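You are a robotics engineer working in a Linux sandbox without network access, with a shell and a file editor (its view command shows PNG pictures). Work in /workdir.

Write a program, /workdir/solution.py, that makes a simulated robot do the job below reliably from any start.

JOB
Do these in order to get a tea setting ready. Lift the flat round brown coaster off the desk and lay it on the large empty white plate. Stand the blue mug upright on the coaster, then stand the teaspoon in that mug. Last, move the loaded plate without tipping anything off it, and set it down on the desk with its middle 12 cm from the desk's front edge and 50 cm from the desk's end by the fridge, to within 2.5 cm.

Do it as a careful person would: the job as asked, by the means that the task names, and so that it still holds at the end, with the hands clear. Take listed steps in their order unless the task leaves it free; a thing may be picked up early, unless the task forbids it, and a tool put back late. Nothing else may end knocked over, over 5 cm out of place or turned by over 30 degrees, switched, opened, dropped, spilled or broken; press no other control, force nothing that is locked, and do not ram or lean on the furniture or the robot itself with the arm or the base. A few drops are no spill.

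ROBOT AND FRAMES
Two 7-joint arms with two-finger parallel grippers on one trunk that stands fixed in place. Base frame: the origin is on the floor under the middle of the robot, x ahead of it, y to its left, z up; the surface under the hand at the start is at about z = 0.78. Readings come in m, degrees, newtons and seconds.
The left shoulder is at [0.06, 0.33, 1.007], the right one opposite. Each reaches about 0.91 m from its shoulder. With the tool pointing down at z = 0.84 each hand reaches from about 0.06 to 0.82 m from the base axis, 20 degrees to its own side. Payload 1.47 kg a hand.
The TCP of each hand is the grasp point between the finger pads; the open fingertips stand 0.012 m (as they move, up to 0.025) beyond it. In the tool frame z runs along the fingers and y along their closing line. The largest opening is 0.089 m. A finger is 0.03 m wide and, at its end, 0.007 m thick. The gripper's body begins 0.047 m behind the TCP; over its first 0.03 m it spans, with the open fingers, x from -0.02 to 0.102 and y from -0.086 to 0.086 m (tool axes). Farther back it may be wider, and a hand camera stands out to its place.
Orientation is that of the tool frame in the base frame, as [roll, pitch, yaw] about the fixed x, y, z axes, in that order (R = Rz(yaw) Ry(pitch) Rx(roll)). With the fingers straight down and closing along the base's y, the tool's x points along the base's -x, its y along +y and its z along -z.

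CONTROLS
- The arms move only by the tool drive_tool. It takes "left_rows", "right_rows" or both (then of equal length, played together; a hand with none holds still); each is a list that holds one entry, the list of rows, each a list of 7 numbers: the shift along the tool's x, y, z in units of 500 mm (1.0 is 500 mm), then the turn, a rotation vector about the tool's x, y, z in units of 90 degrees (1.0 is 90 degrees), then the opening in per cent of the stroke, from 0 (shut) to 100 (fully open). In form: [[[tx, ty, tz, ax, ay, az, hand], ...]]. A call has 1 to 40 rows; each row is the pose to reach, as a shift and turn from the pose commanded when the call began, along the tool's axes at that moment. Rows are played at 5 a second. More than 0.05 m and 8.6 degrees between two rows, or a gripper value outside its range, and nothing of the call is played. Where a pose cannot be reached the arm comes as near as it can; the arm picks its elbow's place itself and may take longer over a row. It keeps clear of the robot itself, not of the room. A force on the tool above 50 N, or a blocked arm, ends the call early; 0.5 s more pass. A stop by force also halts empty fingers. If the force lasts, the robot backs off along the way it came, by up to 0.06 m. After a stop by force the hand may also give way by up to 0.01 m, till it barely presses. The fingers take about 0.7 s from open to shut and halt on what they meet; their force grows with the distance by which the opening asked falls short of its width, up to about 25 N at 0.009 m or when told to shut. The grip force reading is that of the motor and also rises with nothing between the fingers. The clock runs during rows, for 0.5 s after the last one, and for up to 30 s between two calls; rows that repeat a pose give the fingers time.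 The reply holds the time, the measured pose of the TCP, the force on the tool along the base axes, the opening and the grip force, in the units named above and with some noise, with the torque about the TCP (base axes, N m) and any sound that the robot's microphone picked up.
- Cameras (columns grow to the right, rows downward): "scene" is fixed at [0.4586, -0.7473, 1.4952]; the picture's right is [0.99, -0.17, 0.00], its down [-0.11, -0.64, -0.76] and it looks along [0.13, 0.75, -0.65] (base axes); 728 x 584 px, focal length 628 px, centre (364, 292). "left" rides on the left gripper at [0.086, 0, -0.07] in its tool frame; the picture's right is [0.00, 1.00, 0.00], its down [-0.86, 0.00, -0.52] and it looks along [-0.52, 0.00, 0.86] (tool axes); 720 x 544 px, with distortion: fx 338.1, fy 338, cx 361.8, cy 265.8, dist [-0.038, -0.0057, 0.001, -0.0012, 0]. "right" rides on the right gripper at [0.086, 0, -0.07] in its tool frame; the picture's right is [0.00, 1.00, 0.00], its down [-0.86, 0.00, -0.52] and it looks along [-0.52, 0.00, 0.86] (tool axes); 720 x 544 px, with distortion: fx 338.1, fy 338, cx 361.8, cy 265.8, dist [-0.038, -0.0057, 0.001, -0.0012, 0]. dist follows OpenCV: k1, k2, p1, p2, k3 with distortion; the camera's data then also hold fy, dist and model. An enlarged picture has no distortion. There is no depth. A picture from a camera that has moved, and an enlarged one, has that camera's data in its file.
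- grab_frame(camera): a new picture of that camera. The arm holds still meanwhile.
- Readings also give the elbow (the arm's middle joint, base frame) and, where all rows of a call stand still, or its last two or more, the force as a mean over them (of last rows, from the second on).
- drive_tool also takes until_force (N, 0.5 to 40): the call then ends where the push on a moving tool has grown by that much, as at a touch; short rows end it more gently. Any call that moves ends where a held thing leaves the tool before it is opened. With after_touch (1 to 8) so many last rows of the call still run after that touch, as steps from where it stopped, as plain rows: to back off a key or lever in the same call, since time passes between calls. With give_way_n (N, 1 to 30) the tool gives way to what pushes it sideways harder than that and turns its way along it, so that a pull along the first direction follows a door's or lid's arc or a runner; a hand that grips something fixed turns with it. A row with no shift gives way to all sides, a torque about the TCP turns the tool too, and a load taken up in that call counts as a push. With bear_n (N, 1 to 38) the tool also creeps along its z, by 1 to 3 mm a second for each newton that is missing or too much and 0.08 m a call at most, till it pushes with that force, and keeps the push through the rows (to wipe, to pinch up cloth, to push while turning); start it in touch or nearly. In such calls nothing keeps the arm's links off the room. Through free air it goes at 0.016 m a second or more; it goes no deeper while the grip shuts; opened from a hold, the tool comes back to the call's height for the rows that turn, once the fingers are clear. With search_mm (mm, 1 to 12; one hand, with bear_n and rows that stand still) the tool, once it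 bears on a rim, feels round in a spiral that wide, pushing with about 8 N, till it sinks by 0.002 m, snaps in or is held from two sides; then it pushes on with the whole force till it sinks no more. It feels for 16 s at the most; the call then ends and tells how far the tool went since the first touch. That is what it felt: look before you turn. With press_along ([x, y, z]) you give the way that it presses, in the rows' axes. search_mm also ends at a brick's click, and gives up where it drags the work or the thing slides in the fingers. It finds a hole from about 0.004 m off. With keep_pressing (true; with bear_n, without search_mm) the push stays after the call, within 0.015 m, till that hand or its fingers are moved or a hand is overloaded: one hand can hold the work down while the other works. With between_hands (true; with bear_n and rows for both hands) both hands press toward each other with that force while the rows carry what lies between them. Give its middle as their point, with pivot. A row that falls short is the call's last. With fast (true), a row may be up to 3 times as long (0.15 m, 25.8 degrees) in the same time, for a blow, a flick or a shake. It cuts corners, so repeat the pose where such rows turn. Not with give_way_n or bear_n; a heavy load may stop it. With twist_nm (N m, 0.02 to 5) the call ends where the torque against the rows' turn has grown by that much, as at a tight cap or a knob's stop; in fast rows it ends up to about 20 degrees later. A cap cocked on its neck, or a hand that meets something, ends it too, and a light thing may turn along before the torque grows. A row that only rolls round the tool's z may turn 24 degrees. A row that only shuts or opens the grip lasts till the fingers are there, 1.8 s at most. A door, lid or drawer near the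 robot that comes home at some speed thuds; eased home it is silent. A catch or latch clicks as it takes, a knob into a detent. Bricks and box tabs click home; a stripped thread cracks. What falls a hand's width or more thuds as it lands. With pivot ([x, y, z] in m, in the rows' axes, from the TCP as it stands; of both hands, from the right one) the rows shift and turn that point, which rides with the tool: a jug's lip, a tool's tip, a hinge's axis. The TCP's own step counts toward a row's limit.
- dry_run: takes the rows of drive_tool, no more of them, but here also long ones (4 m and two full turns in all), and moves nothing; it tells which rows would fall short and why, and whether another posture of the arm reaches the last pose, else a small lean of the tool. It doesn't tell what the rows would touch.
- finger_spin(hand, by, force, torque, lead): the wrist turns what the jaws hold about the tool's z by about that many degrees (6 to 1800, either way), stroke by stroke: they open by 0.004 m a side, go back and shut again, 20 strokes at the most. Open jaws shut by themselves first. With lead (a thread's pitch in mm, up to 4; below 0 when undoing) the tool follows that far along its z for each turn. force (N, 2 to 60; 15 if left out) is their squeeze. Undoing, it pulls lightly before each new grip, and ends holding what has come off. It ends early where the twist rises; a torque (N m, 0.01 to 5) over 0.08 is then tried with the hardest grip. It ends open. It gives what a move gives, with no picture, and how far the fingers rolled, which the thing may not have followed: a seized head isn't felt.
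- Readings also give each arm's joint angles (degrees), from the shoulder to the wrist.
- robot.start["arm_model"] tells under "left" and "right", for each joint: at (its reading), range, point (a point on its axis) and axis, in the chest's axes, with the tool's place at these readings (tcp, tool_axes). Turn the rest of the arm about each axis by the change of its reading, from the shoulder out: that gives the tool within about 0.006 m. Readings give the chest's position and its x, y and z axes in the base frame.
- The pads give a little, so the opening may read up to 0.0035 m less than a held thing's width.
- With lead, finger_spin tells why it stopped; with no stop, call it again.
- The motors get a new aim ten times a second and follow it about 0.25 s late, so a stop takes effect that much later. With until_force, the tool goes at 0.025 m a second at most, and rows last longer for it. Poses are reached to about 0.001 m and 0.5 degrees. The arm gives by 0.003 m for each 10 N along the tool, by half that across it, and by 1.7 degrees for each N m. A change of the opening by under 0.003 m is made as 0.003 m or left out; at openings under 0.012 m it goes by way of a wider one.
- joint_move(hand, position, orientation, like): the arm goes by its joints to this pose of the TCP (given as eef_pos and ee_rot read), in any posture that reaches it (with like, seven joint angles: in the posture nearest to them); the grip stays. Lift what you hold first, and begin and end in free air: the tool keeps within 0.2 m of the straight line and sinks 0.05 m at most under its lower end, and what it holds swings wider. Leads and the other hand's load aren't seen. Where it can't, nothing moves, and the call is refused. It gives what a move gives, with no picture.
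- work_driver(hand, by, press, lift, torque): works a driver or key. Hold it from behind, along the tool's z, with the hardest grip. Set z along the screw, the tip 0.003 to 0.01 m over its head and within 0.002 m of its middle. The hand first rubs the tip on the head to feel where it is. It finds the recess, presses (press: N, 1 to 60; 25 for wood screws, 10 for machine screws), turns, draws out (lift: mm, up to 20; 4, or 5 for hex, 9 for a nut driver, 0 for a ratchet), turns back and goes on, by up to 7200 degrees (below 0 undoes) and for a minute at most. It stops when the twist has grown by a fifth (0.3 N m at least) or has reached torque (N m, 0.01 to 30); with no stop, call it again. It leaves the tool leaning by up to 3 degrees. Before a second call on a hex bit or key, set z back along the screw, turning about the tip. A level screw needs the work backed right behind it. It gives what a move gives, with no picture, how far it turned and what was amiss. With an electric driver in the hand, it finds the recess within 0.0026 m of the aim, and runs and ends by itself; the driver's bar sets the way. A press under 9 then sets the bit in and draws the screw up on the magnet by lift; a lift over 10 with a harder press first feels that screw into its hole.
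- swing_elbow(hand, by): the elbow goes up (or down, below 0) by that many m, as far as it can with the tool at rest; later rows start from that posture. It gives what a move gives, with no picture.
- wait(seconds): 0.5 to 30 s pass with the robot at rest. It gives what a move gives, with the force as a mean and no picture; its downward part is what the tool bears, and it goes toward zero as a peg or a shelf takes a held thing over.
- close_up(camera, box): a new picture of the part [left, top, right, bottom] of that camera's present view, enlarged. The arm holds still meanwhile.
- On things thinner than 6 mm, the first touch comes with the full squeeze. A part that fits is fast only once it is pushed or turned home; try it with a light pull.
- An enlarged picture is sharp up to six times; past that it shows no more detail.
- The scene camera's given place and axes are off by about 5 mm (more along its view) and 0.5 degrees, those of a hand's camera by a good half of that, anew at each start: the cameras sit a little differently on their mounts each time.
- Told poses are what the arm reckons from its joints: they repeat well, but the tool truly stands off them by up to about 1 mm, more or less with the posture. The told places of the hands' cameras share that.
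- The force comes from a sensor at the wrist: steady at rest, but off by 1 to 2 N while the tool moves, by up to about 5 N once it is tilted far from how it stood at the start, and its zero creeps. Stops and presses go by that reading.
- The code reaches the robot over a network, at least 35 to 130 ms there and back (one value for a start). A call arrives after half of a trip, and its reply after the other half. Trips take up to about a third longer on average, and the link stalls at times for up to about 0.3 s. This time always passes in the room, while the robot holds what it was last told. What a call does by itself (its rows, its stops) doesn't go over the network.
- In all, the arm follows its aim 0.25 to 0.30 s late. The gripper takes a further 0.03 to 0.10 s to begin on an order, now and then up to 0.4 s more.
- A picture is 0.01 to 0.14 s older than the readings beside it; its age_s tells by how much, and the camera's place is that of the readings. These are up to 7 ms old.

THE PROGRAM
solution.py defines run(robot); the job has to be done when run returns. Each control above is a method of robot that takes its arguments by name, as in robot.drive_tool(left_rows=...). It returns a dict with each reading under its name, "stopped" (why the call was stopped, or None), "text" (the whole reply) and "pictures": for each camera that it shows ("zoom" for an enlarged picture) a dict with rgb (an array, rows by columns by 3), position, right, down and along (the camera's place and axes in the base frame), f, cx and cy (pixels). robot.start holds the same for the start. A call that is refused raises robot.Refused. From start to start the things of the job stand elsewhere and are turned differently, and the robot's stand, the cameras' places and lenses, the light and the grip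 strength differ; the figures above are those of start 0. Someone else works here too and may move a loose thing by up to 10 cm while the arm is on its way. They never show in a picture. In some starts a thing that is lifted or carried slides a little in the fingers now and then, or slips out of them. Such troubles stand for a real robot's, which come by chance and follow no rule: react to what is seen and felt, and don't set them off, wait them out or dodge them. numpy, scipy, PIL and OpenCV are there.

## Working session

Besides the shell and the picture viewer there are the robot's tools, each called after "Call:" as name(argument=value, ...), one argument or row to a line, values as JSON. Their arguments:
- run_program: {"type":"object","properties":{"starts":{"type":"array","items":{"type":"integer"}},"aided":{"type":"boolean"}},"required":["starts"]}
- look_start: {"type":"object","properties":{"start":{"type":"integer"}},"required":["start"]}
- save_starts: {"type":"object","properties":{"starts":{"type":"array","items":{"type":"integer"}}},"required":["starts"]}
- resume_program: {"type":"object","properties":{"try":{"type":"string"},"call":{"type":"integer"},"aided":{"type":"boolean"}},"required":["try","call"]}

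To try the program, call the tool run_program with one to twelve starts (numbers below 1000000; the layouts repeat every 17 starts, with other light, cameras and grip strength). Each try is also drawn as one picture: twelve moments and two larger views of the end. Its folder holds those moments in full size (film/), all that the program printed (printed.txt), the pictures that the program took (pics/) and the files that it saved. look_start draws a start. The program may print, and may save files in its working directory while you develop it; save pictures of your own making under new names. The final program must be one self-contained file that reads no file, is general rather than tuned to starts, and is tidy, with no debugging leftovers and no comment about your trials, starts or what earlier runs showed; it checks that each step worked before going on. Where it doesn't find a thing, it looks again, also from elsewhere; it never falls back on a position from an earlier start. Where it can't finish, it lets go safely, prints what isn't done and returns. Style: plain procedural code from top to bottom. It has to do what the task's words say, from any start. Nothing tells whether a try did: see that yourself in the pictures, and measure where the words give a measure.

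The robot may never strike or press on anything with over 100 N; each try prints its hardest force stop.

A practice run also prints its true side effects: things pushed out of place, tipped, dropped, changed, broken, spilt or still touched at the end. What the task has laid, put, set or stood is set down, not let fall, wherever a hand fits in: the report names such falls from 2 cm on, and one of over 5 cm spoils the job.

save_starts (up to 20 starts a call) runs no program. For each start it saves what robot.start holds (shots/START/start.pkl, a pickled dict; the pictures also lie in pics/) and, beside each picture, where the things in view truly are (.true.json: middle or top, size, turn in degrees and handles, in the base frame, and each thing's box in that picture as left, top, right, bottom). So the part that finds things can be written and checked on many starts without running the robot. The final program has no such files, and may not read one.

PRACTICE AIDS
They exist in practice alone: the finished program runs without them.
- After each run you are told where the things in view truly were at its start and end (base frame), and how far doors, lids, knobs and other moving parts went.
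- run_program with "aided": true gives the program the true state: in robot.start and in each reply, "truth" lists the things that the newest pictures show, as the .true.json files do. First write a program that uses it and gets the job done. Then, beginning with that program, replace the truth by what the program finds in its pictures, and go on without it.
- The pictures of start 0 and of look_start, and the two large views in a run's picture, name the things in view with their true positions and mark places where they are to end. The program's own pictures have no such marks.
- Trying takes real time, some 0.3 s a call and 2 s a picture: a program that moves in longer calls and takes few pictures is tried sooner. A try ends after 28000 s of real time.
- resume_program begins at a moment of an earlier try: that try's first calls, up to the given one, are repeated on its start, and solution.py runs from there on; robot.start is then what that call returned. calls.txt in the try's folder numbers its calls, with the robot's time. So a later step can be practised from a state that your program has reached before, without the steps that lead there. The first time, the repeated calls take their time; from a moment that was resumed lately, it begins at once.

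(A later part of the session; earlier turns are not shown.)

View /workdir/dev/m.png

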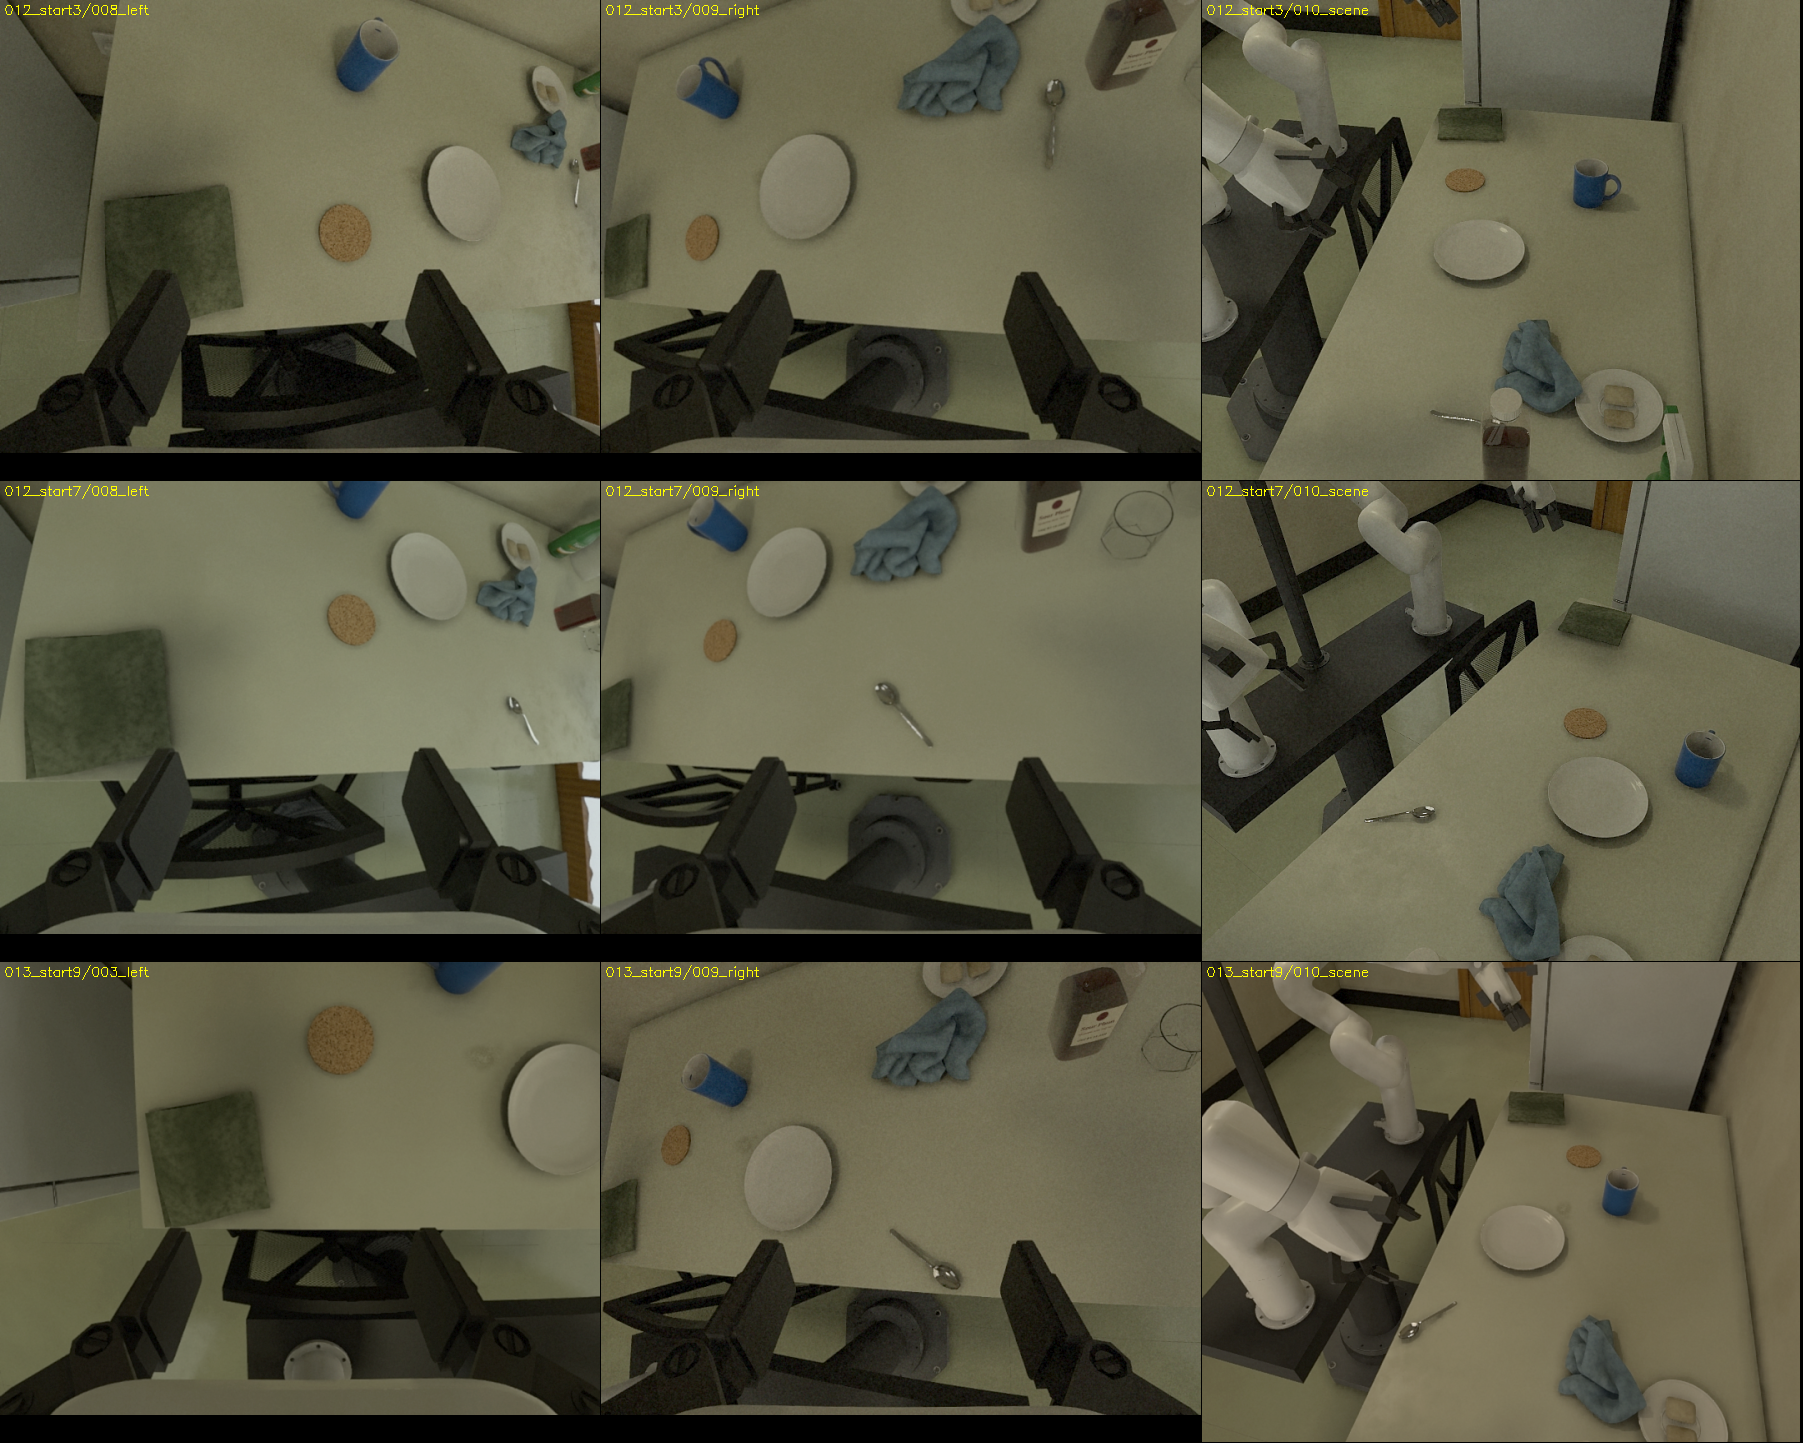

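```bash
cd /workdir; ls -la . dev dev/old; cat dev/p0_head.py
```

```text
.:
total 60
drwxr-xr-x  7 agent agent  4096 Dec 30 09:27 .
drwxr-xr-x 22 root  root   4096 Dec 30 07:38 ..
drwxr-xr-x  3 agent agent  4096 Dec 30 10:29 dev
drwxr-xr-x  2 agent agent  4096 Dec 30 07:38 pics
drwxr-xr-x 30 agent agent  4096 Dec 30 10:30 runs
drwxr-xr-x 53 agent agent  4096 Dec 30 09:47 shots
-rw-r--r--  1 agent agent 30784 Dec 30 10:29 solution.py
drwxr-xr-x  3 agent agent  4096 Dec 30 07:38 start0

dev:
total 32520
drwxr-xr-x 3 agent agent    4096 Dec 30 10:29 .
drwxr-xr-x 7 agent agent    4096 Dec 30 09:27 ..
-rw-r--r-- 1 agent agent    5176 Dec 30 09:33 base.py
-rw-r--r-- 1 agent agent    1246 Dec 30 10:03 data.py
-rw-r--r-- 1 agent agent    1149 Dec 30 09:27 e1.py
-rw-r--r-- 1 agent agent    1629 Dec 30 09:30 e2.py
-rw-r--r-- 1 agent agent    3910 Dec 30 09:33 e3.py
-rw-r--r-- 1 agent agent     707 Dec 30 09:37 e4.py
-rw-r--r-- 1 agent agent 2608906 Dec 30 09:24 left0.png
-rw-r--r-- 1 agent agent 2818217 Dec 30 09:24 left1.png
-rw-r--r-- 1 agent agent 2071513 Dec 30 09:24 left2.png
-rw-r--r-- 1 agent agent 3320289 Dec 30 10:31 m.png
-rw-r--r-- 1 agent agent  545375 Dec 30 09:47 mask0left.png
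-rw-r--r-- 1 agent agent  458125 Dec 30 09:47 mask0right.png
-rw-r--r-- 1 agent agent  632788 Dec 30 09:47 mask0scene.png
-rw-r--r-- 1 agent agent  516297 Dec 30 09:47 mask1left.png
-rw-r--r-- 1 agent agent  554848 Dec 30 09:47 mask1right.png
-rw-r--r-- 1 agent agent  643626 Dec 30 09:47 mask1scene.png
-rw-r--r-- 1 agent agent  453862 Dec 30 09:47 mask2left.png
-rw-r--r-- 1 agent agent  467986 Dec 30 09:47 mask2right.png
-rw-r--r-- 1 agent agent  682044 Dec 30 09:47 mask2scene.png
-rw-r--r-- 1 agent agent     204 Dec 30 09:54 mk.sh
-rw-r--r-- 1 agent agent     687 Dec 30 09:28 mont.py
drwxr-xr-x 2 agent agent    4096 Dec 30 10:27 old
-rw-r--r-- 1 agent agent    1100 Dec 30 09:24 ov.py
-rw-r--r-- 1 agent agent    4730 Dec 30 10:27 p0_head.py
-rw-r--r-- 1 agent agent   12925 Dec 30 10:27 p1_see.py
-rw-r--r-- 1 agent agent    8517 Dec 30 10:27 p2_move.py
-rw-r--r-- 1 agent agent      21 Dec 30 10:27 p3_job.py
-rw-r--r-- 1 agent agent    3742 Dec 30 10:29 p9_dbg.py
-rw-r--r-- 1 agent agent 2653047 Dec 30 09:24 right0.png
-rw-r--r-- 1 agent agent 2900510 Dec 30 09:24 right1.png
-rw-r--r-- 1 agent agent 2401174 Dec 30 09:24 right2.png
-rw-r--r-- 1 agent agent 3401648 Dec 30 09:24 scene0.png
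-rw-r--r-- 1 agent agent 3262497 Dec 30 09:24 scene1.png
-rw-r--r-- 1 agent agent 2711587 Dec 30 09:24 scene2.png
-rw-r--r-- 1 agent agent    1578 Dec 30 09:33 t1.py
-rw-r--r-- 1 agent agent    1397 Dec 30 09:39 t2.py
-rw-r--r-- 1 agent agent    1057 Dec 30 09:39 t3.py
-rw-r--r-- 1 agent agent    1112 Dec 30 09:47 t4.py
-rw-r--r-- 1 agent agent     736 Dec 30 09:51 t5.py
-rw-r--r-- 1 agent agent     740 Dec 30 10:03 t6.py
-rw-r--r-- 1 agent agent    1186 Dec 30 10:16 t7.py
-rw-r--r-- 1 agent agent     784 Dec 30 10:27 t8.py
-rw-r--r-- 1 agent agent     717 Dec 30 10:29 t9.py
-rw-r--r-- 1 agent agent     599 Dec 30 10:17 x0.py
-rw-r--r-- 1 agent agent    1299 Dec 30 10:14 x1.py
-rw-r--r-- 1 agent agent     889 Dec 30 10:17 x2.py
-rw-r--r-- 1 agent agent     250 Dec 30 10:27 x3.py

dev/old:
total 60
drwxr-xr-x 2 agent agent  4096 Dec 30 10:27 .
drwxr-xr-x 3 agent agent  4096 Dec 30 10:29 ..
-rw-r--r-- 1 agent agent  3594 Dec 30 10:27 p0_head.py
-rw-r--r-- 1 agent agent 12861 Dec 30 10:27 p1_see.py
-rw-r--r-- 1 agent agent 10628 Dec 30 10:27 p2_move.py
-rw-r--r-- 1 agent agent 15371 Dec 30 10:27 p3_job.py
-rw-r--r-- 1 agent agent  3522 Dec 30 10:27 p9_dbg.py
"""Tea setting: coaster onto the plate, mug onto the coaster, teaspoon into the mug, plate to its place.

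The coaster is wider than the jaws, so it is carried between the lower pads of both hands. The mug is
pinched by its wall, the teaspoon by the end of its handle, and the loaded plate by its rim with both hands.
Lengths are in metres, angles in degrees, and places in the base frame unless said otherwise.
"""
import cv2
import numpy as np
from scipy.optimize import least_squares
from scipy.spatial.transform import Rotation

HANDS = ("left", "right")
UP = np.array([0.0, 0.0, 1.0])

FROM_FRONT, FROM_END = 0.12, 0.50
DESK_HEIGHT, DESK_DEPTH = 0.78, 0.68
WORK_AREA = (0.28, 1.06, -0.72, 0.66)
COASTER_R, COASTER_H = 0.050, 0.006
PLATE_R, PLATE_H, PLATE_FLOOR = 0.099, 0.020, 0.006
MUG_R, MUG_H, HANDLE_R = 0.039, 0.095, 0.077
MUG_BASE = PLATE_FLOOR + COASTER_H
SPOON_L = 0.140

CLEAR, HOVER, CARRY = 0.25, 0.125, 0.035
STROKE = 0.0888
FINGER_W = 0.030

# What is known during one run: the robot, its last readings, and where things were last seen.
S = {}


class GiveUp(Exception):
    """A step could not be done."""


# ---------------------------------------------------------------- geometry

def unit(v):
    return np.asarray(v, float) / np.linalg.norm(v)


def heading(yaw):
    return np.array([np.cos(np.radians(yaw)), np.sin(np.radians(yaw)), 0.0])


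def bearing(v):
    return float(np.degrees(np.arctan2(v[1], v[0])))


def wrap(angle):
    return (angle + 180.0) % 360.0 - 180.0


def turn(axis, angle):
    return cv2.Rodrigues(np.asarray(axis, float) * np.radians(angle))[0]


def at(place, height):
    """The point that high above the desk."""
    return np.array([place[0], place[1], S["desk"] + height])


def apart(a, b):
    return float(np.hypot(a[0] - b[0], a[1] - b[1]))


def tilted(yaw, tilt):
    """Tool axes with the fingers swung from straight down toward yaw, the camera ahead and on top."""
    return turn(UP, yaw) @ turn([0, 1, 0], -tilt) @ np.diag([1.0, -1.0, -1.0])


def tip_length(opening):
    """How far the fingertips stand beyond the TCP; they swing on links as they shut."""
    return np.sqrt(0.055 ** 2 - (opening / 2 - 0.0089) ** 2) - 0.030


# ---------------------------------------------------------------- readings and the arm's model

def pose(hand):
    r = S["readings"]
    return (np.array(r[hand + "_eef_pos"], float),
            Rotation.from_euler("xyz", r[hand + "_ee_rot"], degrees=True).as_matrix())


def reading(hand, name):
    return np.array(S["readings"][hand + "_" + name], float)


def load_arms(start):
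    axes, chest = np.array(start["chest axes"]).T, np.array(start["chest position"])
    S["arm"] = {}
    for hand in HANDS:
        m = start["arm_model"][hand]
        u, _, v = np.linalg.svd(axes @ np.array(m["tool_axes"]).T)
        S["arm"][hand] = {"at": np.array(m["at"]), "range": np.array(m["range"]),
                          "axis": [unit(axes @ a) for a in m["axis"]],
                          "point": [axes @ p + chest for p in m["point"]],
                          "tcp": axes @ m["tcp"] + chest, "tool": u @ v}


def forward(hand, joints):
    """The tool's place and axes, and each joint's axis and point, at these joint angles."""
    arm = S["arm"][hand]
    rot, shift, axes, points = np.eye(3), np.zeros(3), [], []
    for axis, point, change in zip(arm["axis"], arm["point"], joints - arm["at"]):
        axes.append(rot @ axis)
        points.append(rot @ point + shift)
        step = turn(axis, change)
        shift = shift + rot @ (point - step @ point)
        rot = rot @ step
    return rot @ arm["tcp"] + shift, rot @ arm["tool"], np.array(axes), np.array(points)


def shoulder(hand):
    return S["arm"][hand]["point"][0]


def side_of(hand):
    return 1 if hand == "left" else -1


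def other(hand):
    return HANDS[hand == "left"]


def posture(hand, p, R):
    """Joint angles that reach a pose with the elbow up and the wrist as little wound as can be."""
    arm, outward = S["arm"][hand], bearing(p - shoulder(hand))
    roll = np.clip(wrap(outward - 90 - bearing(R[:, 1])), -160, 160)
    rest = np.array([outward * arm["axis"][0][2], 5, 0, 110, 0, 60, roll])

    def misfit(joints):
        tcp, tool = forward(hand, joints)[:2]
        return np.r_[100 * (tcp - p), 20 * (tool - R).ravel(), (joints - rest) * (0, 0, 0.01, 0, 0.002, 0, 0)]

    return least_squares(misfit, rest, bounds=(arm["range"] + (12, -12)).T, max_nfev=40).x


def spare_reach(hand, p, R):
    """How much farther the arm could stretch its wrist with the tool at this pose."""
    d = p - 0.2468 * R[:, 2] - shoulder(hand)
    ahead = d @ R[:, 2]
    return 0.6488 - np.hypot(ahead, np.linalg.norm(d - ahead * R[:, 2]) - 0.076)
```

```bash
cd /workdir; cat dev/p1_see.py
```

```text
# ---------------------------------------------------------------- pictures

def project(pic, points):
    """Pixels of points; those behind the camera land far outside the picture."""
    d = np.asarray(points, float) - pic["position"]
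    depth = np.maximum(d @ pic["along"], 1e-3)
    x, y = d @ pic["right"] / depth, d @ pic["down"] / depth
    if pic.get("dist") is not None:
        k1, k2, p1, p2, k3 = pic["dist"]
        r2 = np.minimum(x * x + y * y, 2.5)
        k = 1 + k1 * r2 + k2 * r2 ** 2 + k3 * r2 ** 3
        a, b = np.clip(x, -2, 2), np.clip(y, -2, 2)
        x, y = x * k + 2 * p1 * a * b + p2 * (r2 + 2 * a * a), y * k + p1 * (r2 + 2 * b * b) + 2 * p2 * a * b
    pixels = np.stack([pic["cx"] + pic["f"] * x, pic["cy"] + pic.get("fy", pic["f"]) * y], -1)
    return np.clip(pixels, -9000, 9000)


def hand_parts(opening):
    """Corners of the convex parts of a hand, in the tool frame: fingers, links, body, camera."""
    half, tip = opening / 2, tip_length(opening)
    parts = []
    for s in (1, -1):
        finger = [(half - 0.001, tip + 0.001), (half + 0.008, tip + 0.001), (half - 0.001, tip - 0.04),
                  (half + 0.014, tip - 0.04)]
        links = [(half, tip - 0.036), (half + 0.016, tip - 0.03), (half + 0.043, tip - 0.058),
                 (half + 0.04, -0.06), (half / 2, -0.055)]
        for outline in (finger, links):
            parts.append([(x, s * y, z) for x in (-0.0165, 0.0165) for y, z in outline])
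    parts.append([(x, y, z) for x in (-0.022, 0.022) for y in (-0.06, 0.06) for z in (-0.046, -0.06)])
    parts.append([(x, y, z) for x in (-0.06, 0.04) for y in (-0.05, 0.05) for z in (-0.07, -0.17)])
    parts.append([(x, y, z) for x in (0.03, 0.108) for y in (-0.022, 0.022) for z in (-0.05, -0.11)])
    return [np.array(p) for p in parts]


def unhidden(pic, camera):
    """Mask of the pixels that the robot itself does not cover."""
    mask = np.ones(pic["rgb"].shape[:2], np.uint8)
    cube = np.array([(x, y, z) for x in (-1, 1) for y in (-1, 1) for z in (-1, 1)])
    for hand in HANDS:
        p, R = pose(hand)
        parts = [p + part @ R.T for part in hand_parts(float(reading(hand, "opening")))]
        if hand == camera:
            parts = parts[:5]
        else:
            chain = [*forward(hand, reading(hand, "joint angles"))[3][[0, 3, 4, 6]], p - 0.18 * R[:, 2]]
            parts += [np.vstack([a + 0.055 * cube, b + 0.055 * cube]) for a, b in zip(chain, chain[1:])]
        for part in parts:
            part = part[(part - pic["position"]) @ pic["along"] > 0.01]
            if len(part) > 2:
                cv2.fillConvexPoly(mask, cv2.convexHull(project(pic, part).astype(np.int32)), 0)
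    return cv2.erode(mask, np.ones((9, 9), np.uint8), borderType=cv2.BORDER_CONSTANT, borderValue=0)


def grid(area, step, height, pad=0.0):
    x, y = np.meshgrid(np.arange(area[0] - pad, area[1] + pad, step),
                       np.arange(area[2] - pad, area[3] + pad, step), indexing="ij")
    return np.stack([x, y, np.full_like(x, S["desk"] + height)], -1)


def sample(pic, points):
    """Colours at an array (rows, columns, 3) of points, and which of them are in plain view."""
    pixels = project(pic, points).astype(np.float32)
    return (cv2.remap(pic["colour"], pixels, None, cv2.INTER_LINEAR, borderMode=cv2.BORDER_REPLICATE),
            cv2.remap(pic["free"], pixels, None, cv2.INTER_NEAREST).astype(np.float32))


def develop(pic, camera):
    """Add log brightness, redness and blueness, each taken against the desk as that camera shows it."""
    pic = {k: np.asarray(v) if isinstance(v, list) else v for k, v in pic.items()}
    r, g, b = cv2.split(np.log(cv2.GaussianBlur(pic["rgb"].astype(np.float32), (0, 0), 0.8) + 2))
    pic["colour"] = cv2.merge([(r + g + b) / 3, r - g, b - g])
    pic["free"] = unhidden(pic, camera)
    if camera not in S["desk colour"]:
        colour, seen = sample(pic, grid((0.42, 0.9, -0.4, 0.45), 0.005, 0))
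        if seen.mean() > 0.1:
            S["desk colour"][camera] = np.median(colour[seen > 0], axis=0)
    pic["colour"] -= S["desk colour"].get(camera, np.median(pic["colour"], axis=(0, 1)))
    return pic


def ramp(x, low, high):
    return np.clip((x - low) / (high - low), 0, 1).astype(np.float32)


def spread(image, kernel):
    return cv2.filter2D(image, -1, kernel.astype(np.float32), borderType=cv2.BORDER_CONSTANT)


def offsets(reach, step):
    n = int(reach / step) + 1
    return np.mgrid[-n:n + 1, -n:n + 1] * step


def ring_mean(value, seen, inner, outer, step):
    """Mean of value over the visible part of a ring about each cell, and the visible share of that ring."""
    r = np.hypot(*offsets(outer, step))
    kernel = (r >= inner) & (r <= outer)
    kernel = kernel / kernel.sum()
    share = spread(seen, kernel)
    return spread(value * seen, kernel) / np.maximum(share, 0.15), share


def circle_votes(colour, seen, radius, step, contrast):
    """For each cell, how much of the visible circle about it runs along an edge."""
    smooth = cv2.GaussianBlur(colour * np.float32([1, 1.5, 1.5]), (0, 0), 0.9)
    gx, gy = cv2.Sobel(smooth, -1, 0, 1) / 8, cv2.Sobel(smooth, -1, 1, 0) / 8
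    size = np.sqrt((gx * gx + gy * gy).sum(-1)) + 1e-6
    weight = seen * size / (size + contrast) / size ** 2
    x, y = offsets(radius + 3 * step, step)
    kernel = np.exp(-((np.hypot(x, y) - radius) / (1.2 * step)) ** 2)
    kernel /= kernel.sum()
    twice = 2 * np.arctan2(y, x)
    votes = (spread((gx * gx - gy * gy).sum(-1) * weight, kernel * np.cos(twice))
             + spread(2 * (gx * gy).sum(-1) * weight, kernel * np.sin(twice)))
    return votes / np.maximum(spread(seen, kernel), 0.3)


def on_desk(points, margin):
    """Which points lie over the desk, at least margin inside its front edge, its end and the wall."""
    d = points - S["corner"]
    depth = d @ S["inward"]
    return (depth > margin) & (depth < DESK_DEPTH - margin) & (d @ S["along"] > margin)


def within(points, area):
    x, y = points[..., 0], points[..., 1]
    return (x >= area[0]) & (x <= area[1]) & (y >= area[2]) & (y <= area[3]) & on_desk(points, 0.0)


def peak(points, score):
    best = np.unravel_index(np.argmax(score), score.shape)
    return {"at": points[best], "score": float(score[best])}


# ---------------------------------------------------------------- finding things
# Each finder searches an area of one picture and gives the best match with a score of up to 1.

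def find_coaster(pic, area, step, base=0.0):
    points = grid(area, step, base + COASTER_H / 2, COASTER_R + 0.02)
    colour, seen = sample(pic, points)
    cork = ramp(colour[..., 1], 0.07, 0.17) * ramp(-colour[..., 2], 0.08, 0.2)
    inside, share = ring_mean(cork, seen, 0, COASTER_R - 0.003, step)
    outside, _ = ring_mean(cork, seen, COASTER_R + 0.005, COASTER_R + 0.015, step)
    edge = circle_votes(cv2.merge([cork] * 3), seen, COASTER_R, step, 0.15)
    score = (inside - outside) * ramp(share, 0.2, 0.4) * (0.5 + edge.clip(0, 0.7) / 1.4)
    return peak(points, score * within(points, area))


def find_plate(pic, area, step, base=0.0):
    points = grid(area, step, base + PLATE_H - 0.001, PLATE_R + 0.03)
    colour, seen = sample(pic, points)
    tint = cv2.GaussianBlur(colour[..., 2], (0, 0), 0.002 / step)
    plain = ramp(-np.abs(colour[..., 1]), -0.16, -0.08) * ramp(-np.abs(tint - 0.07), -0.25, -0.15)
    inside, share = ring_mean(tint, seen * plain, PLATE_R - 0.025, PLATE_R - 0.004, step)
    outside, _ = ring_mean(tint, seen * plain, PLATE_R + 0.004, PLATE_R + 0.025, step)
    score = (ramp(inside - outside, 0.0, 0.05) * ramp(share, 0.1, 0.3)
             * circle_votes(colour, seen, PLATE_R, step, 0.008))
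    return peak(points, score * within(points, area))


def blueness(colour):
    return colour[..., 2] - colour[..., 1]


def find_mug(pic, area, step, base=0.0):
    """The upright mug: a round white mouth with a blue wall below it or, seen from above, a blue line round it."""
    points = grid(area, step, base + MUG_H, MUG_R + 0.01)
    colour, seen = sample(pic, points)
    tinge = ramp(blueness(colour), 0.3, 0.55)
    mouth, _ = ring_mean(tinge, seen, 0, MUG_R - 0.008, step)
    rim = circle_votes(colour, seen, MUG_R - 0.002, step, 0.02) * (1 - mouth) * within(points, area)
    line = cv2.dilate(tinge, np.ones((3, 3), np.uint8))
    line, _ = ring_mean(line, seen, MUG_R - 0.001 - step / 2, MUG_R - 0.001 + step / 2, step)
    cells = np.argsort(-rim, axis=None)[:4000]
    tops = points.reshape(-1, 3)[cells]
    facing = np.arctan2(*(pic["position"] - tops).T[[1, 0]])[:, None] + np.radians(np.arange(-50, 51, 20))
    ring = MUG_R * np.stack([np.cos(facing), np.sin(facing), 0 * facing], -1)
    wall = np.concatenate([tops[:, None] + ring - UP * down for down in (0.015, 0.04, 0.06, 0.08)], 1)
    colour, seen = sample(pic, wall)
    blue = (ramp(blueness(colour), 0.6, 1.0) * seen).sum(1) / np.maximum(seen.sum(1), 6)
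    return peak(tops, rim.ravel()[cells] * np.maximum(blue, ramp(line.ravel()[cells], 0.2, 0.8)))


def handle_votes(pic, top):
    """For each of 72 bearings, the evidence that the mug's handle points that way."""
    arc = np.radians(np.arange(-60, 61, 15))
    out, down = MUG_R + 0.032 * np.cos(arc), 0.042 - 0.027 * np.sin(arc)
    points = top + np.array([np.outer(out, heading(a)) - np.outer(down, UP) for a in range(0, 360, 5)])
    colour, seen = sample(pic, points)
    body = [top + (MUG_R + 0.004) * heading(a) - UP * z for a in range(0, 360, 20) for z in (-0.002, MUG_H)]
    outline = cv2.convexHull(project(pic, body).astype(np.float32))
    clear = [[cv2.pointPolygonTest(outline, (float(u), float(v)), False) < 0 for u, v in row]
             for row in project(pic, points)]
    return ((ramp(blueness(colour), 0.25, 0.6) - 0.4) * seen * clear).mean(1)


def spoon_shape(x, y, grow=0.0):
    """Bowl and handle of the teaspoon, with its middle at the origin and the bowl toward +x."""
    bowl = ((x - 0.047) / (0.023 + grow)) ** 2 + (y / (0.0145 + grow)) ** 2 < 1
    handle = (x > -SPOON_L / 2 - grow) & (x < 0.026) & (np.abs(y) < 0.003 - 0.02 * x + grow)
    return bowl, handle & ~bowl


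def find_spoon(pic, area, step, base=0.0, yaws=range(0, 360, 6)):
    """The lying teaspoon: a spoon-shaped patch of glints and dark streaks on a plain ground."""
    points = grid(area, step, base + 0.007, SPOON_L / 2 + 0.03)
    colour, seen = sample(pic, points)
    seen *= on_desk(points, 0.006)
    light = np.clip(colour[..., 0] * 60 + 160, 0, 255).astype(np.uint8)
    ground = cv2.medianBlur(light, int(0.025 / step) * 2 + 1).astype(np.float32)
    streaks = cv2.morphologyEx(light, cv2.MORPH_GRADIENT, np.ones((3, 3), np.uint8)) / 60
    odd = np.maximum(ramp(np.abs(light - ground) / 60, 0.07, 0.25), ramp(streaks, 0.12, 0.35)) * seen
    foreign = np.maximum.reduce([odd, ramp(np.abs(blueness(colour)), 0.25, 0.45), ramp(160 - ground, 50, 70)])
    foreign = foreign * seen + 0.25 * (1 - seen)
    x, y = offsets(SPOON_L / 2 + 0.03, step)
    wanted, hits = within(points, area), []
    for yaw in yaws:
        c, s, _ = heading(yaw)
        u, v = c * x + s * y, c * y - s * x
        bowl, handle = spoon_shape(u, v)
        border = np.any(spoon_shape(u, v, 0.02), 0) & ~np.any(spoon_shape(u, v, 0.005), 0)
        ends = (np.abs(v) < 0.006) & (np.abs(np.abs(u) - SPOON_L / 2 - 0.017) < 0.011)
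        score = (np.sqrt((spread(odd, bowl / bowl.sum()) * spread(odd, handle / handle.sum())).clip(0))
                 - spread(foreign, border / border.sum() + 0.4 * ends / ends.sum()))
        hits.append(dict(peak(points, score * wanted), yaw=float(yaw)))
    return max(hits, key=lambda hit: hit["score"])


def find_edge(pic, start, outward, length, span):
    """The straight edge of the desk that is met going from start toward the bearing outward.

    The edge is followed over span to either side. It gives a point on it, its outward bearing and a score.
    """
    step, best = 0.002, {"score": -1.0}
    out, side = np.meshgrid(np.arange(0, length, step), np.arange(-span, span, 2 * step), indexing="ij")
    for yaw in outward + np.arange(-15, 15.1, 0.5):
        points = at(start, 0) + out[..., None] * heading(yaw) + side[..., None] * heading(yaw + 90)
        colour, seen = sample(pic, points)
        colour = cv2.blur(colour, (3, 1))
        inner, outer = colour[:-3], colour[3:]
        desk = ramp(-np.abs(inner[..., 1:]).sum(-1), -0.25, -0.12) * ramp(inner[..., 0], -1.0, -0.6)
        change = np.maximum(inner[..., 0] - outer[..., 0], 1.5 * np.abs(inner - outer)[..., 1:].sum(-1))
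        both = seen[:-3] * seen[3:]
        count = np.maximum(both.sum(1), 0.4 * both.shape[1])
        score = (desk * change / (change + 0.15) * both).sum(1) / count
        row = int(np.argmax(score))
        if score[row] > best["score"]:
            best = {"at": at(start, 0) + heading(yaw) * (row + 1.5) * step, "yaw": yaw, "score": float(score[row])}
    return best
```

```bash
cd /workdir; cat dev/p2_move.py; cat dev/p9_dbg.py; cat dev/mk.sh; cat dev/x0.py
```

```text
# ---------------------------------------------------------------- moving

def call(control, **arguments):
    reply = getattr(S["robot"], control)(**arguments)
    if "left_eef_pos" in reply:
        S["readings"] = reply
    return reply


def gap(a, b):
    """Distance and angle between two poses."""
    return np.linalg.norm(a[0] - b[0]), np.degrees(Rotation.from_matrix(a[1].T @ b[1]).magnitude())


def blend(a, b, s):
    swing = Rotation.from_matrix(a[1].T @ b[1]).as_rotvec()
    return a[0] + s * (b[0] - a[0]), a[1] @ Rotation.from_rotvec(s * swing).as_matrix()


def play(steps, openings, **options):
    """Play up to 40 steps {hand: pose} as one call and keep track of the commanded poses.

    Gives the reason why the hands did not arrive, or None.
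    """
    rows = {}
    for hand in steps[0]:
        p0, R0 = S["aim"][hand]
        rows[hand + "_rows"] = [[
            [*(R0.T @ (step[hand][0] - p0) / 0.5).tolist(),
             *(Rotation.from_matrix(R0.T @ step[hand][1]).as_rotvec(degrees=True) / 90).tolist(),
             float(np.clip(100 * opening[hand] / STROKE, 0, 100))] for step, opening in zip(steps, openings)]]
    stopped = call("drive_tool", **rows, **options)["stopped"]
    trouble = stopped
    for hand in steps[0]:
        now, aim = pose(hand), steps[-1][hand]
        if stopped:
            line = [S["aim"][hand]] + [step[hand] for step in steps]
            line = [blend(a, b, s) for a, b in zip(line, line[1:]) for s in np.linspace(0, 1, 11)]
            aim = min(line, key=lambda q: np.dot(gap(q, now), (1, 0.0005)))
        off, angle = gap(aim, now)
        if off > 0.007 or angle > 3:
            aim, trouble = now, trouble or "fell short"
        S["aim"][hand], S["opening"][hand] = aim, openings[-1][hand]
    return trouble


def glide(path, speed=0.2, spin=35.0, opening=None, rest=0, **options):
    """Follow path(s) -> {hand: pose} from s = 0 to 1, easing in and out; the grip may change on the way."""
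    probe = [path(s) for s in np.linspace(0, 1, 6)]
    seconds = max(np.max(np.sum([gap(a[hand], b[hand]) for a, b in zip(probe, probe[1:])], 0) / (speed, spin))
                  for hand in probe[0])
    count = int(np.ceil(max(1.0, 5 * 1.3 * seconds)))
    ramp_up = np.minimum(1, np.minimum(np.arange(count) + 1, count - np.arange(count)) / (1 + 0.2 * count))
    steps = [path(s) for s in [*(np.cumsum(ramp_up) / ramp_up.sum()), *[1.0] * rest]]
    openings = [{hand: S["opening"][hand] if opening is None else opening for hand in probe[0]}] * len(steps)
    for first in range(0, len(steps), 40):
        trouble = play(steps[first:first + 40], openings[first:first + 40], **options)
        if trouble:
            return trouble
    return None


def move(goals, **options):
    """Go straight to {hand: pose}."""
    start = dict(S["aim"])
    return glide(lambda s: {hand: blend(start[hand], goal, s) for hand, goal in goals.items()}, **options)


def shifted(poses, by):
    return {hand: (p + by, R) for hand, (p, R) in poses.items()}


def shift(hands, by, **options):
    return move(shifted({hand: S["aim"][hand] for hand in hands}, np.asarray(by, float)), **options)


def grip(hands, opening):
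    return shift(hands, np.zeros(3), opening=opening, rest=2)


def creep(goals, force=5.0, **options):
    """Go slowly to {hand: pose}; a touch on the way ends it."""
    return move(goals, speed=0.025, until_force=force, **options)


def feel_down(hands, distance, force=3.0):
    """Go down slowly until something is touched, and tell whether it was."""
    return bool(shift(hands, -UP * distance, speed=0.018, until_force=force))


def holds(hand):
    """Whether the shut fingers have something between them."""
    return S["opening"][hand] == 0 and reading(hand, "opening") > 0.0015


def rise(hands):
    """Go straight up, clear of everything on the desk; a stretched arm draws back as it needs to."""
    for _ in range(3):
        goals = {}
        for hand in hands:
            p, R = S["aim"][hand]
            if p[2] < S["desk"] + CLEAR - 0.015:
                p = at(p, CLEAR)
                goals[hand] = (p + heading(bearing(shoulder(hand) - p)) * max(0, 0.02 - spare_reach(hand, p, R)), R)
        if not goals:
            return
        move(goals, speed=0.15)
    raise GiveUp("a hand does not come free")


def swing(hand, p, R):
    """Go to a pose high over the desk by the joints, or by rows where the joints find no way."""
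    try:
        stopped = call("joint_move", hand=hand, position=p.tolist(), like=posture(hand, p, R).tolist(),
                       orientation=Rotation.from_matrix(R).as_euler("xyz", degrees=True).tolist())["stopped"]
    except S["robot"].Refused:
        return move({hand: (p, R)})
    S["aim"][hand] = pose(hand) if stopped else (p, R)
    return stopped


def travel(goals, opening):
    """Bring the empty hands from above to {hand: pose}, no lower than HOVER. Gives the trouble, or None."""
    rise(goals)
    order = list(goals)
    if len(order) == 2 and goals["right"][0][1] < S["aim"]["right"][0][1]:
        order.reverse()
    for hand in order:
        p, R = goals[hand]
        swing(hand, at(p, max(CLEAR, p[2] - S["desk"])), R)
    return move(goals, speed=0.15, opening=opening, rest=1)


# ---------------------------------------------------------------- looking

# Places from which a parked hand's camera sees the desk: ahead, to its own side, tilt, and lean toward the middle.
LOOKOUTS = ((0.42, 0.38, 40, 18), (0.55, 0.25, 45, 0), (0.42, 0.36, 22, 0), (0.58, 0.40, 20, 10))


def park(hands, lookout=LOOKOUTS[0]):
    ahead, aside, tilt, lean = lookout
    goals = {hand: (at((ahead, aside * side_of(hand)), 0.34), turn(heading(0), -side_of(hand) * lean) @ tilted(0, tilt))
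             for hand in hands}
    goals = {hand: goal for hand, goal in goals.items() if np.dot(gap(goal, S["aim"][hand]), (1, 0.002)) > 0.01}
    if goals:
        travel(goals, STROKE)


def look(*cameras):
    return [develop(call("grab_frame", camera=camera)["pictures"][camera], camera) for camera in cameras]


def survey(lookout=LOOKOUTS[0]):
    park(HANDS, lookout)
    S["views"] = look("left", "right", "scene")


def spot(name, pics, near=None, reach=0.05, **options):
    """Where the pictures show that thing, within reach of near or anywhere on the desk; None if nowhere."""
    finder, needed = {"coaster": (find_coaster, 0.5), "plate": (find_plate, 0.4),
                      "mug": (find_mug, 0.28), "teaspoon": (find_spoon, 0.4)}[name]
    if near is None:
        area, step = WORK_AREA, 0.0025
    else:
        area, step = (near[0] - reach, near[0] + reach, near[1] - reach, near[1] + reach), 0.0012
    hits = [dict(finder(pic, area, step, **options), camera=pic["position"]) for pic in pics]
    hits = [hit for hit in hits if hit["score"] > needed]
    if not hits:
        return None
    hits = max(([hit for hit in hits if apart(hit["at"], one["at"]) < 0.04] for one in hits),
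               key=lambda agreeing: sum(hit["score"] ** 2 for hit in agreeing))
    weights = [hit["score"] ** 2 / (0.05 + np.linalg.norm(hit["camera"] - hit["at"]) ** 2) ** 2 for hit in hits]
    return dict(hits[np.argmax(weights)], at=np.average([hit["at"] for hit in hits], 0, weights))


def search(name, **options):
    """Find a thing in the last survey, else look for it from the other lookouts."""
    for lookout in (None, *LOOKOUTS[1:]):
        if lookout:
            survey(lookout)
        found = spot(name, S["views"], **options)
        if found:
            return spot(name, S["views"], found["at"], 0.04, **options) or found
    raise GiveUp("the " + name + " is not to be seen")


def measure_desk():
    """Find the desk's front edge and its end by the fridge, and from them the plate's goal."""
    for lookout in ((0.42, 0.36, 25, 0), (0.48, 0.45, 15, 0), (0.54, 0.30, 30, -10)):
        park(["left"], lookout)
        pic, = look("left")
        front = find_edge(pic, (0.6, 0.2), 180, 0.4, 0.3)
        end = find_edge(pic, front["at"] - 0.27 * heading(front["yaw"]), front["yaw"] - 90, 0.7, 0.17)
        if min(front["score"], end["score"]) > 0.3 and abs(wrap(front["yaw"] - end["yaw"] - 90)) < 4:
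            break
    else:
        raise GiveUp("the desk's edges are not to be seen")
    S["inward"], S["along"] = -heading(front["yaw"]), heading(front["yaw"] + 90)
    S["corner"] = front["at"] + S["along"] * ((end["at"] - front["at"]) @ S["along"])
    S["goal"] = S["corner"] + FROM_FRONT * S["inward"] + FROM_END * S["along"]




# ---- DEBUG OVERLAY (development only)
import sys as _sys, pickle as _pk, time as _t
_print=print; _log=open('log.txt','w')
def print(*a):
    _print(*a,file=_log,flush=True)
    if a and str(a[0]).startswith(('Not','The','END','Still')): _print(*a)
_D={'truth':{}, 'n':0, 'pics':[]}
_call,_spot,_run,_develop,_md=call,spot,run,develop,measure_desk
_NAME={'plate':'side plate'}
def _who():
    f=_sys._getframe(2); out=[]
    while f and len(out)<2:
        n=f.f_code.co_name
        if n not in('play','glide','move','shift','<listcomp>','<genexpr>','look','call','<lambda>'): out.append('%s:%d'%(n,f.f_lineno))
        f=f.f_back
    return '<'.join(out)
def _f(v,k=1): return '['+' '.join('%.*f'%(k,x) for x in v)+']'
def call(control,**a):
    _D['n']+=1
    try: r=_call(control,**a)
    except Exception as e:
        print('#%d %s %s REFUSED %s'%(_D['n'],control,_who(),e)); raise
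    if r.get('truth'):
        _D['now']={t['name']:t for t in r['truth']}; 
        for n,t in _D['now'].items():
            o=_D['truth'].get(n)
            if n in('coaster','side plate','mug','teaspoon') and (o is None or np.abs(np.array(o['centre'])-t['centre']).max()>0.0015 or abs(o['tilt']-t['tilt'])>1):
                print('      T',n,t['centre'],t['yaw'],'tilt',t['tilt'],t['foot_top_z']); _D['truth'][n]=t
            elif o is None: _D['truth'][n]=t
    if control in('drive_tool','joint_move'):
        hs=[h for h in HANDS if h+'_rows' in a or a.get('hand')==h]
        print('#%d t%.0f %s'%(_D['n'],r['time_s'],_who()),*['%s p%s F%s o%.4f%s'%(h[0],_f(r[h+'_eef_pos'],4),_f(r[h+'_ft_force']),r[h+'_opening'],' q'+_f(r[h+'_joint angles'],0)) for h in hs],('STOP '+r['stopped'][:110]) if r['stopped'] else '')
        for l in r['text'].split('\n'):
            if not l.startswith(('stops so far','left_','right_','time_s','chest','left joints','right joints','stopped','truth')) and l.strip(): print('      TXT',l[:200])
        for h in hs:
            if r[h+'_elbow'][2]<1.05: print('      LOW ELBOW',h,r[h+'_elbow'])
    return r
def develop(pic,camera):
    p=_develop(pic,camera); p['camera']=camera; p['n']=_D['n']
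    _D['pics'].append({'pic':{k:v for k,v in pic.items() if k!='rgb'},'camera':camera,'n':_D['n'],'readings':{k:v for k,v in S['readings'].items() if k not in('pictures','truth','arm_model')},'truth':dict(_D['truth']),'jpg':cv2.imencode('.png',pic['rgb'])[1] if 0 else None})
    return p
def spot(name,pics,near=None,*a,**k):
    r=_spot(name,pics,near,*a,**k); t=_D['truth'].get(_NAME.get(name,name)); e=''
    if r is not None and t:
        c=np.array(t['centre'])
        if name=='mug': c=c-0.019*heading(t['yaw'])
        e='err '+_f((r['at']-c)[:2]*1000,0)+(' yaw %.0f'%wrap(r['yaw']-t['yaw']) if 'yaw' in r else '')
    print('   see',name,_who(),''.join(p['camera'][0] for p in pics),'#%d'%pics[-1]['n'],'NONE' if r is None else '%s %.2f %s'%(_f(r['at'][:2],3),r['score'],e))
    return r
def measure_desk(*a):
    _md(*a); t=_D['truth'].get('desk top fridge end')
    print('   goal',_f(S['goal'][:2],4),'yaw %.1f'%bearing(S['inward']),'err '+_f((S['goal'][:2]-np.array(t['top'][:2])+[0.23,0.09])*1000,0) if t else '')
def _wrap(name):
    f=globals()[name]
    def g(*a,**k):
        r=f(*a,**k); print('   choose',name,r); return r
    globals()[name]=g
for _n in [n for n in list(globals()) if n.startswith('choose_')]: _wrap(_n)
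def run(robot):
    for t in robot.start.get('truth') or []: _D['truth'][t['name']]=t
    try: _run(robot)
    finally:
        _pk.dump({'pics':_D['pics'],'arm_model':robot.start['arm_model'],'S':{k:S.get(k) for k in('desk','desk colour','corner','inward','along','goal','arm')}},open('dbg.pkl','wb'))
        print('END calls',_D['n'],'t',S['readings']['time_s'])
cd /workdir; cat dev/p0_head.py dev/p1_see.py dev/p2_move.py dev/p3_job.py > solution.py
[ "$1" = final ] || cat dev/p9_dbg.py >> solution.py
python3 -c "import ast;ast.parse(open('solution.py').read())"

def init(robot):
    S.clear()
    S.update({"robot": robot, "readings": robot.start, "desk": DESK_HEIGHT, "desk colour": {}})
    S["aim"] = {hand: pose(hand) for hand in HANDS}
    S["opening"] = {hand: STROKE for hand in HANDS}
    load_arms(robot.start)
def zoom(cam, centre, half):
    pic=look(cam)[0]; u,v=project(pic,centre); d=(centre-pic['position'])@pic['along']; w=half*pic['f']/d
    box=[int(max(0,u-w)),int(max(0,v-w*.75)),int(min(719,u+w)),int(min(543,v+w*.75))]
    print('zoom',box); call('close_up',camera=cam,box=box)
def tr(n): return _D.get('now',{}).get(n) or _D['truth'][n]
```

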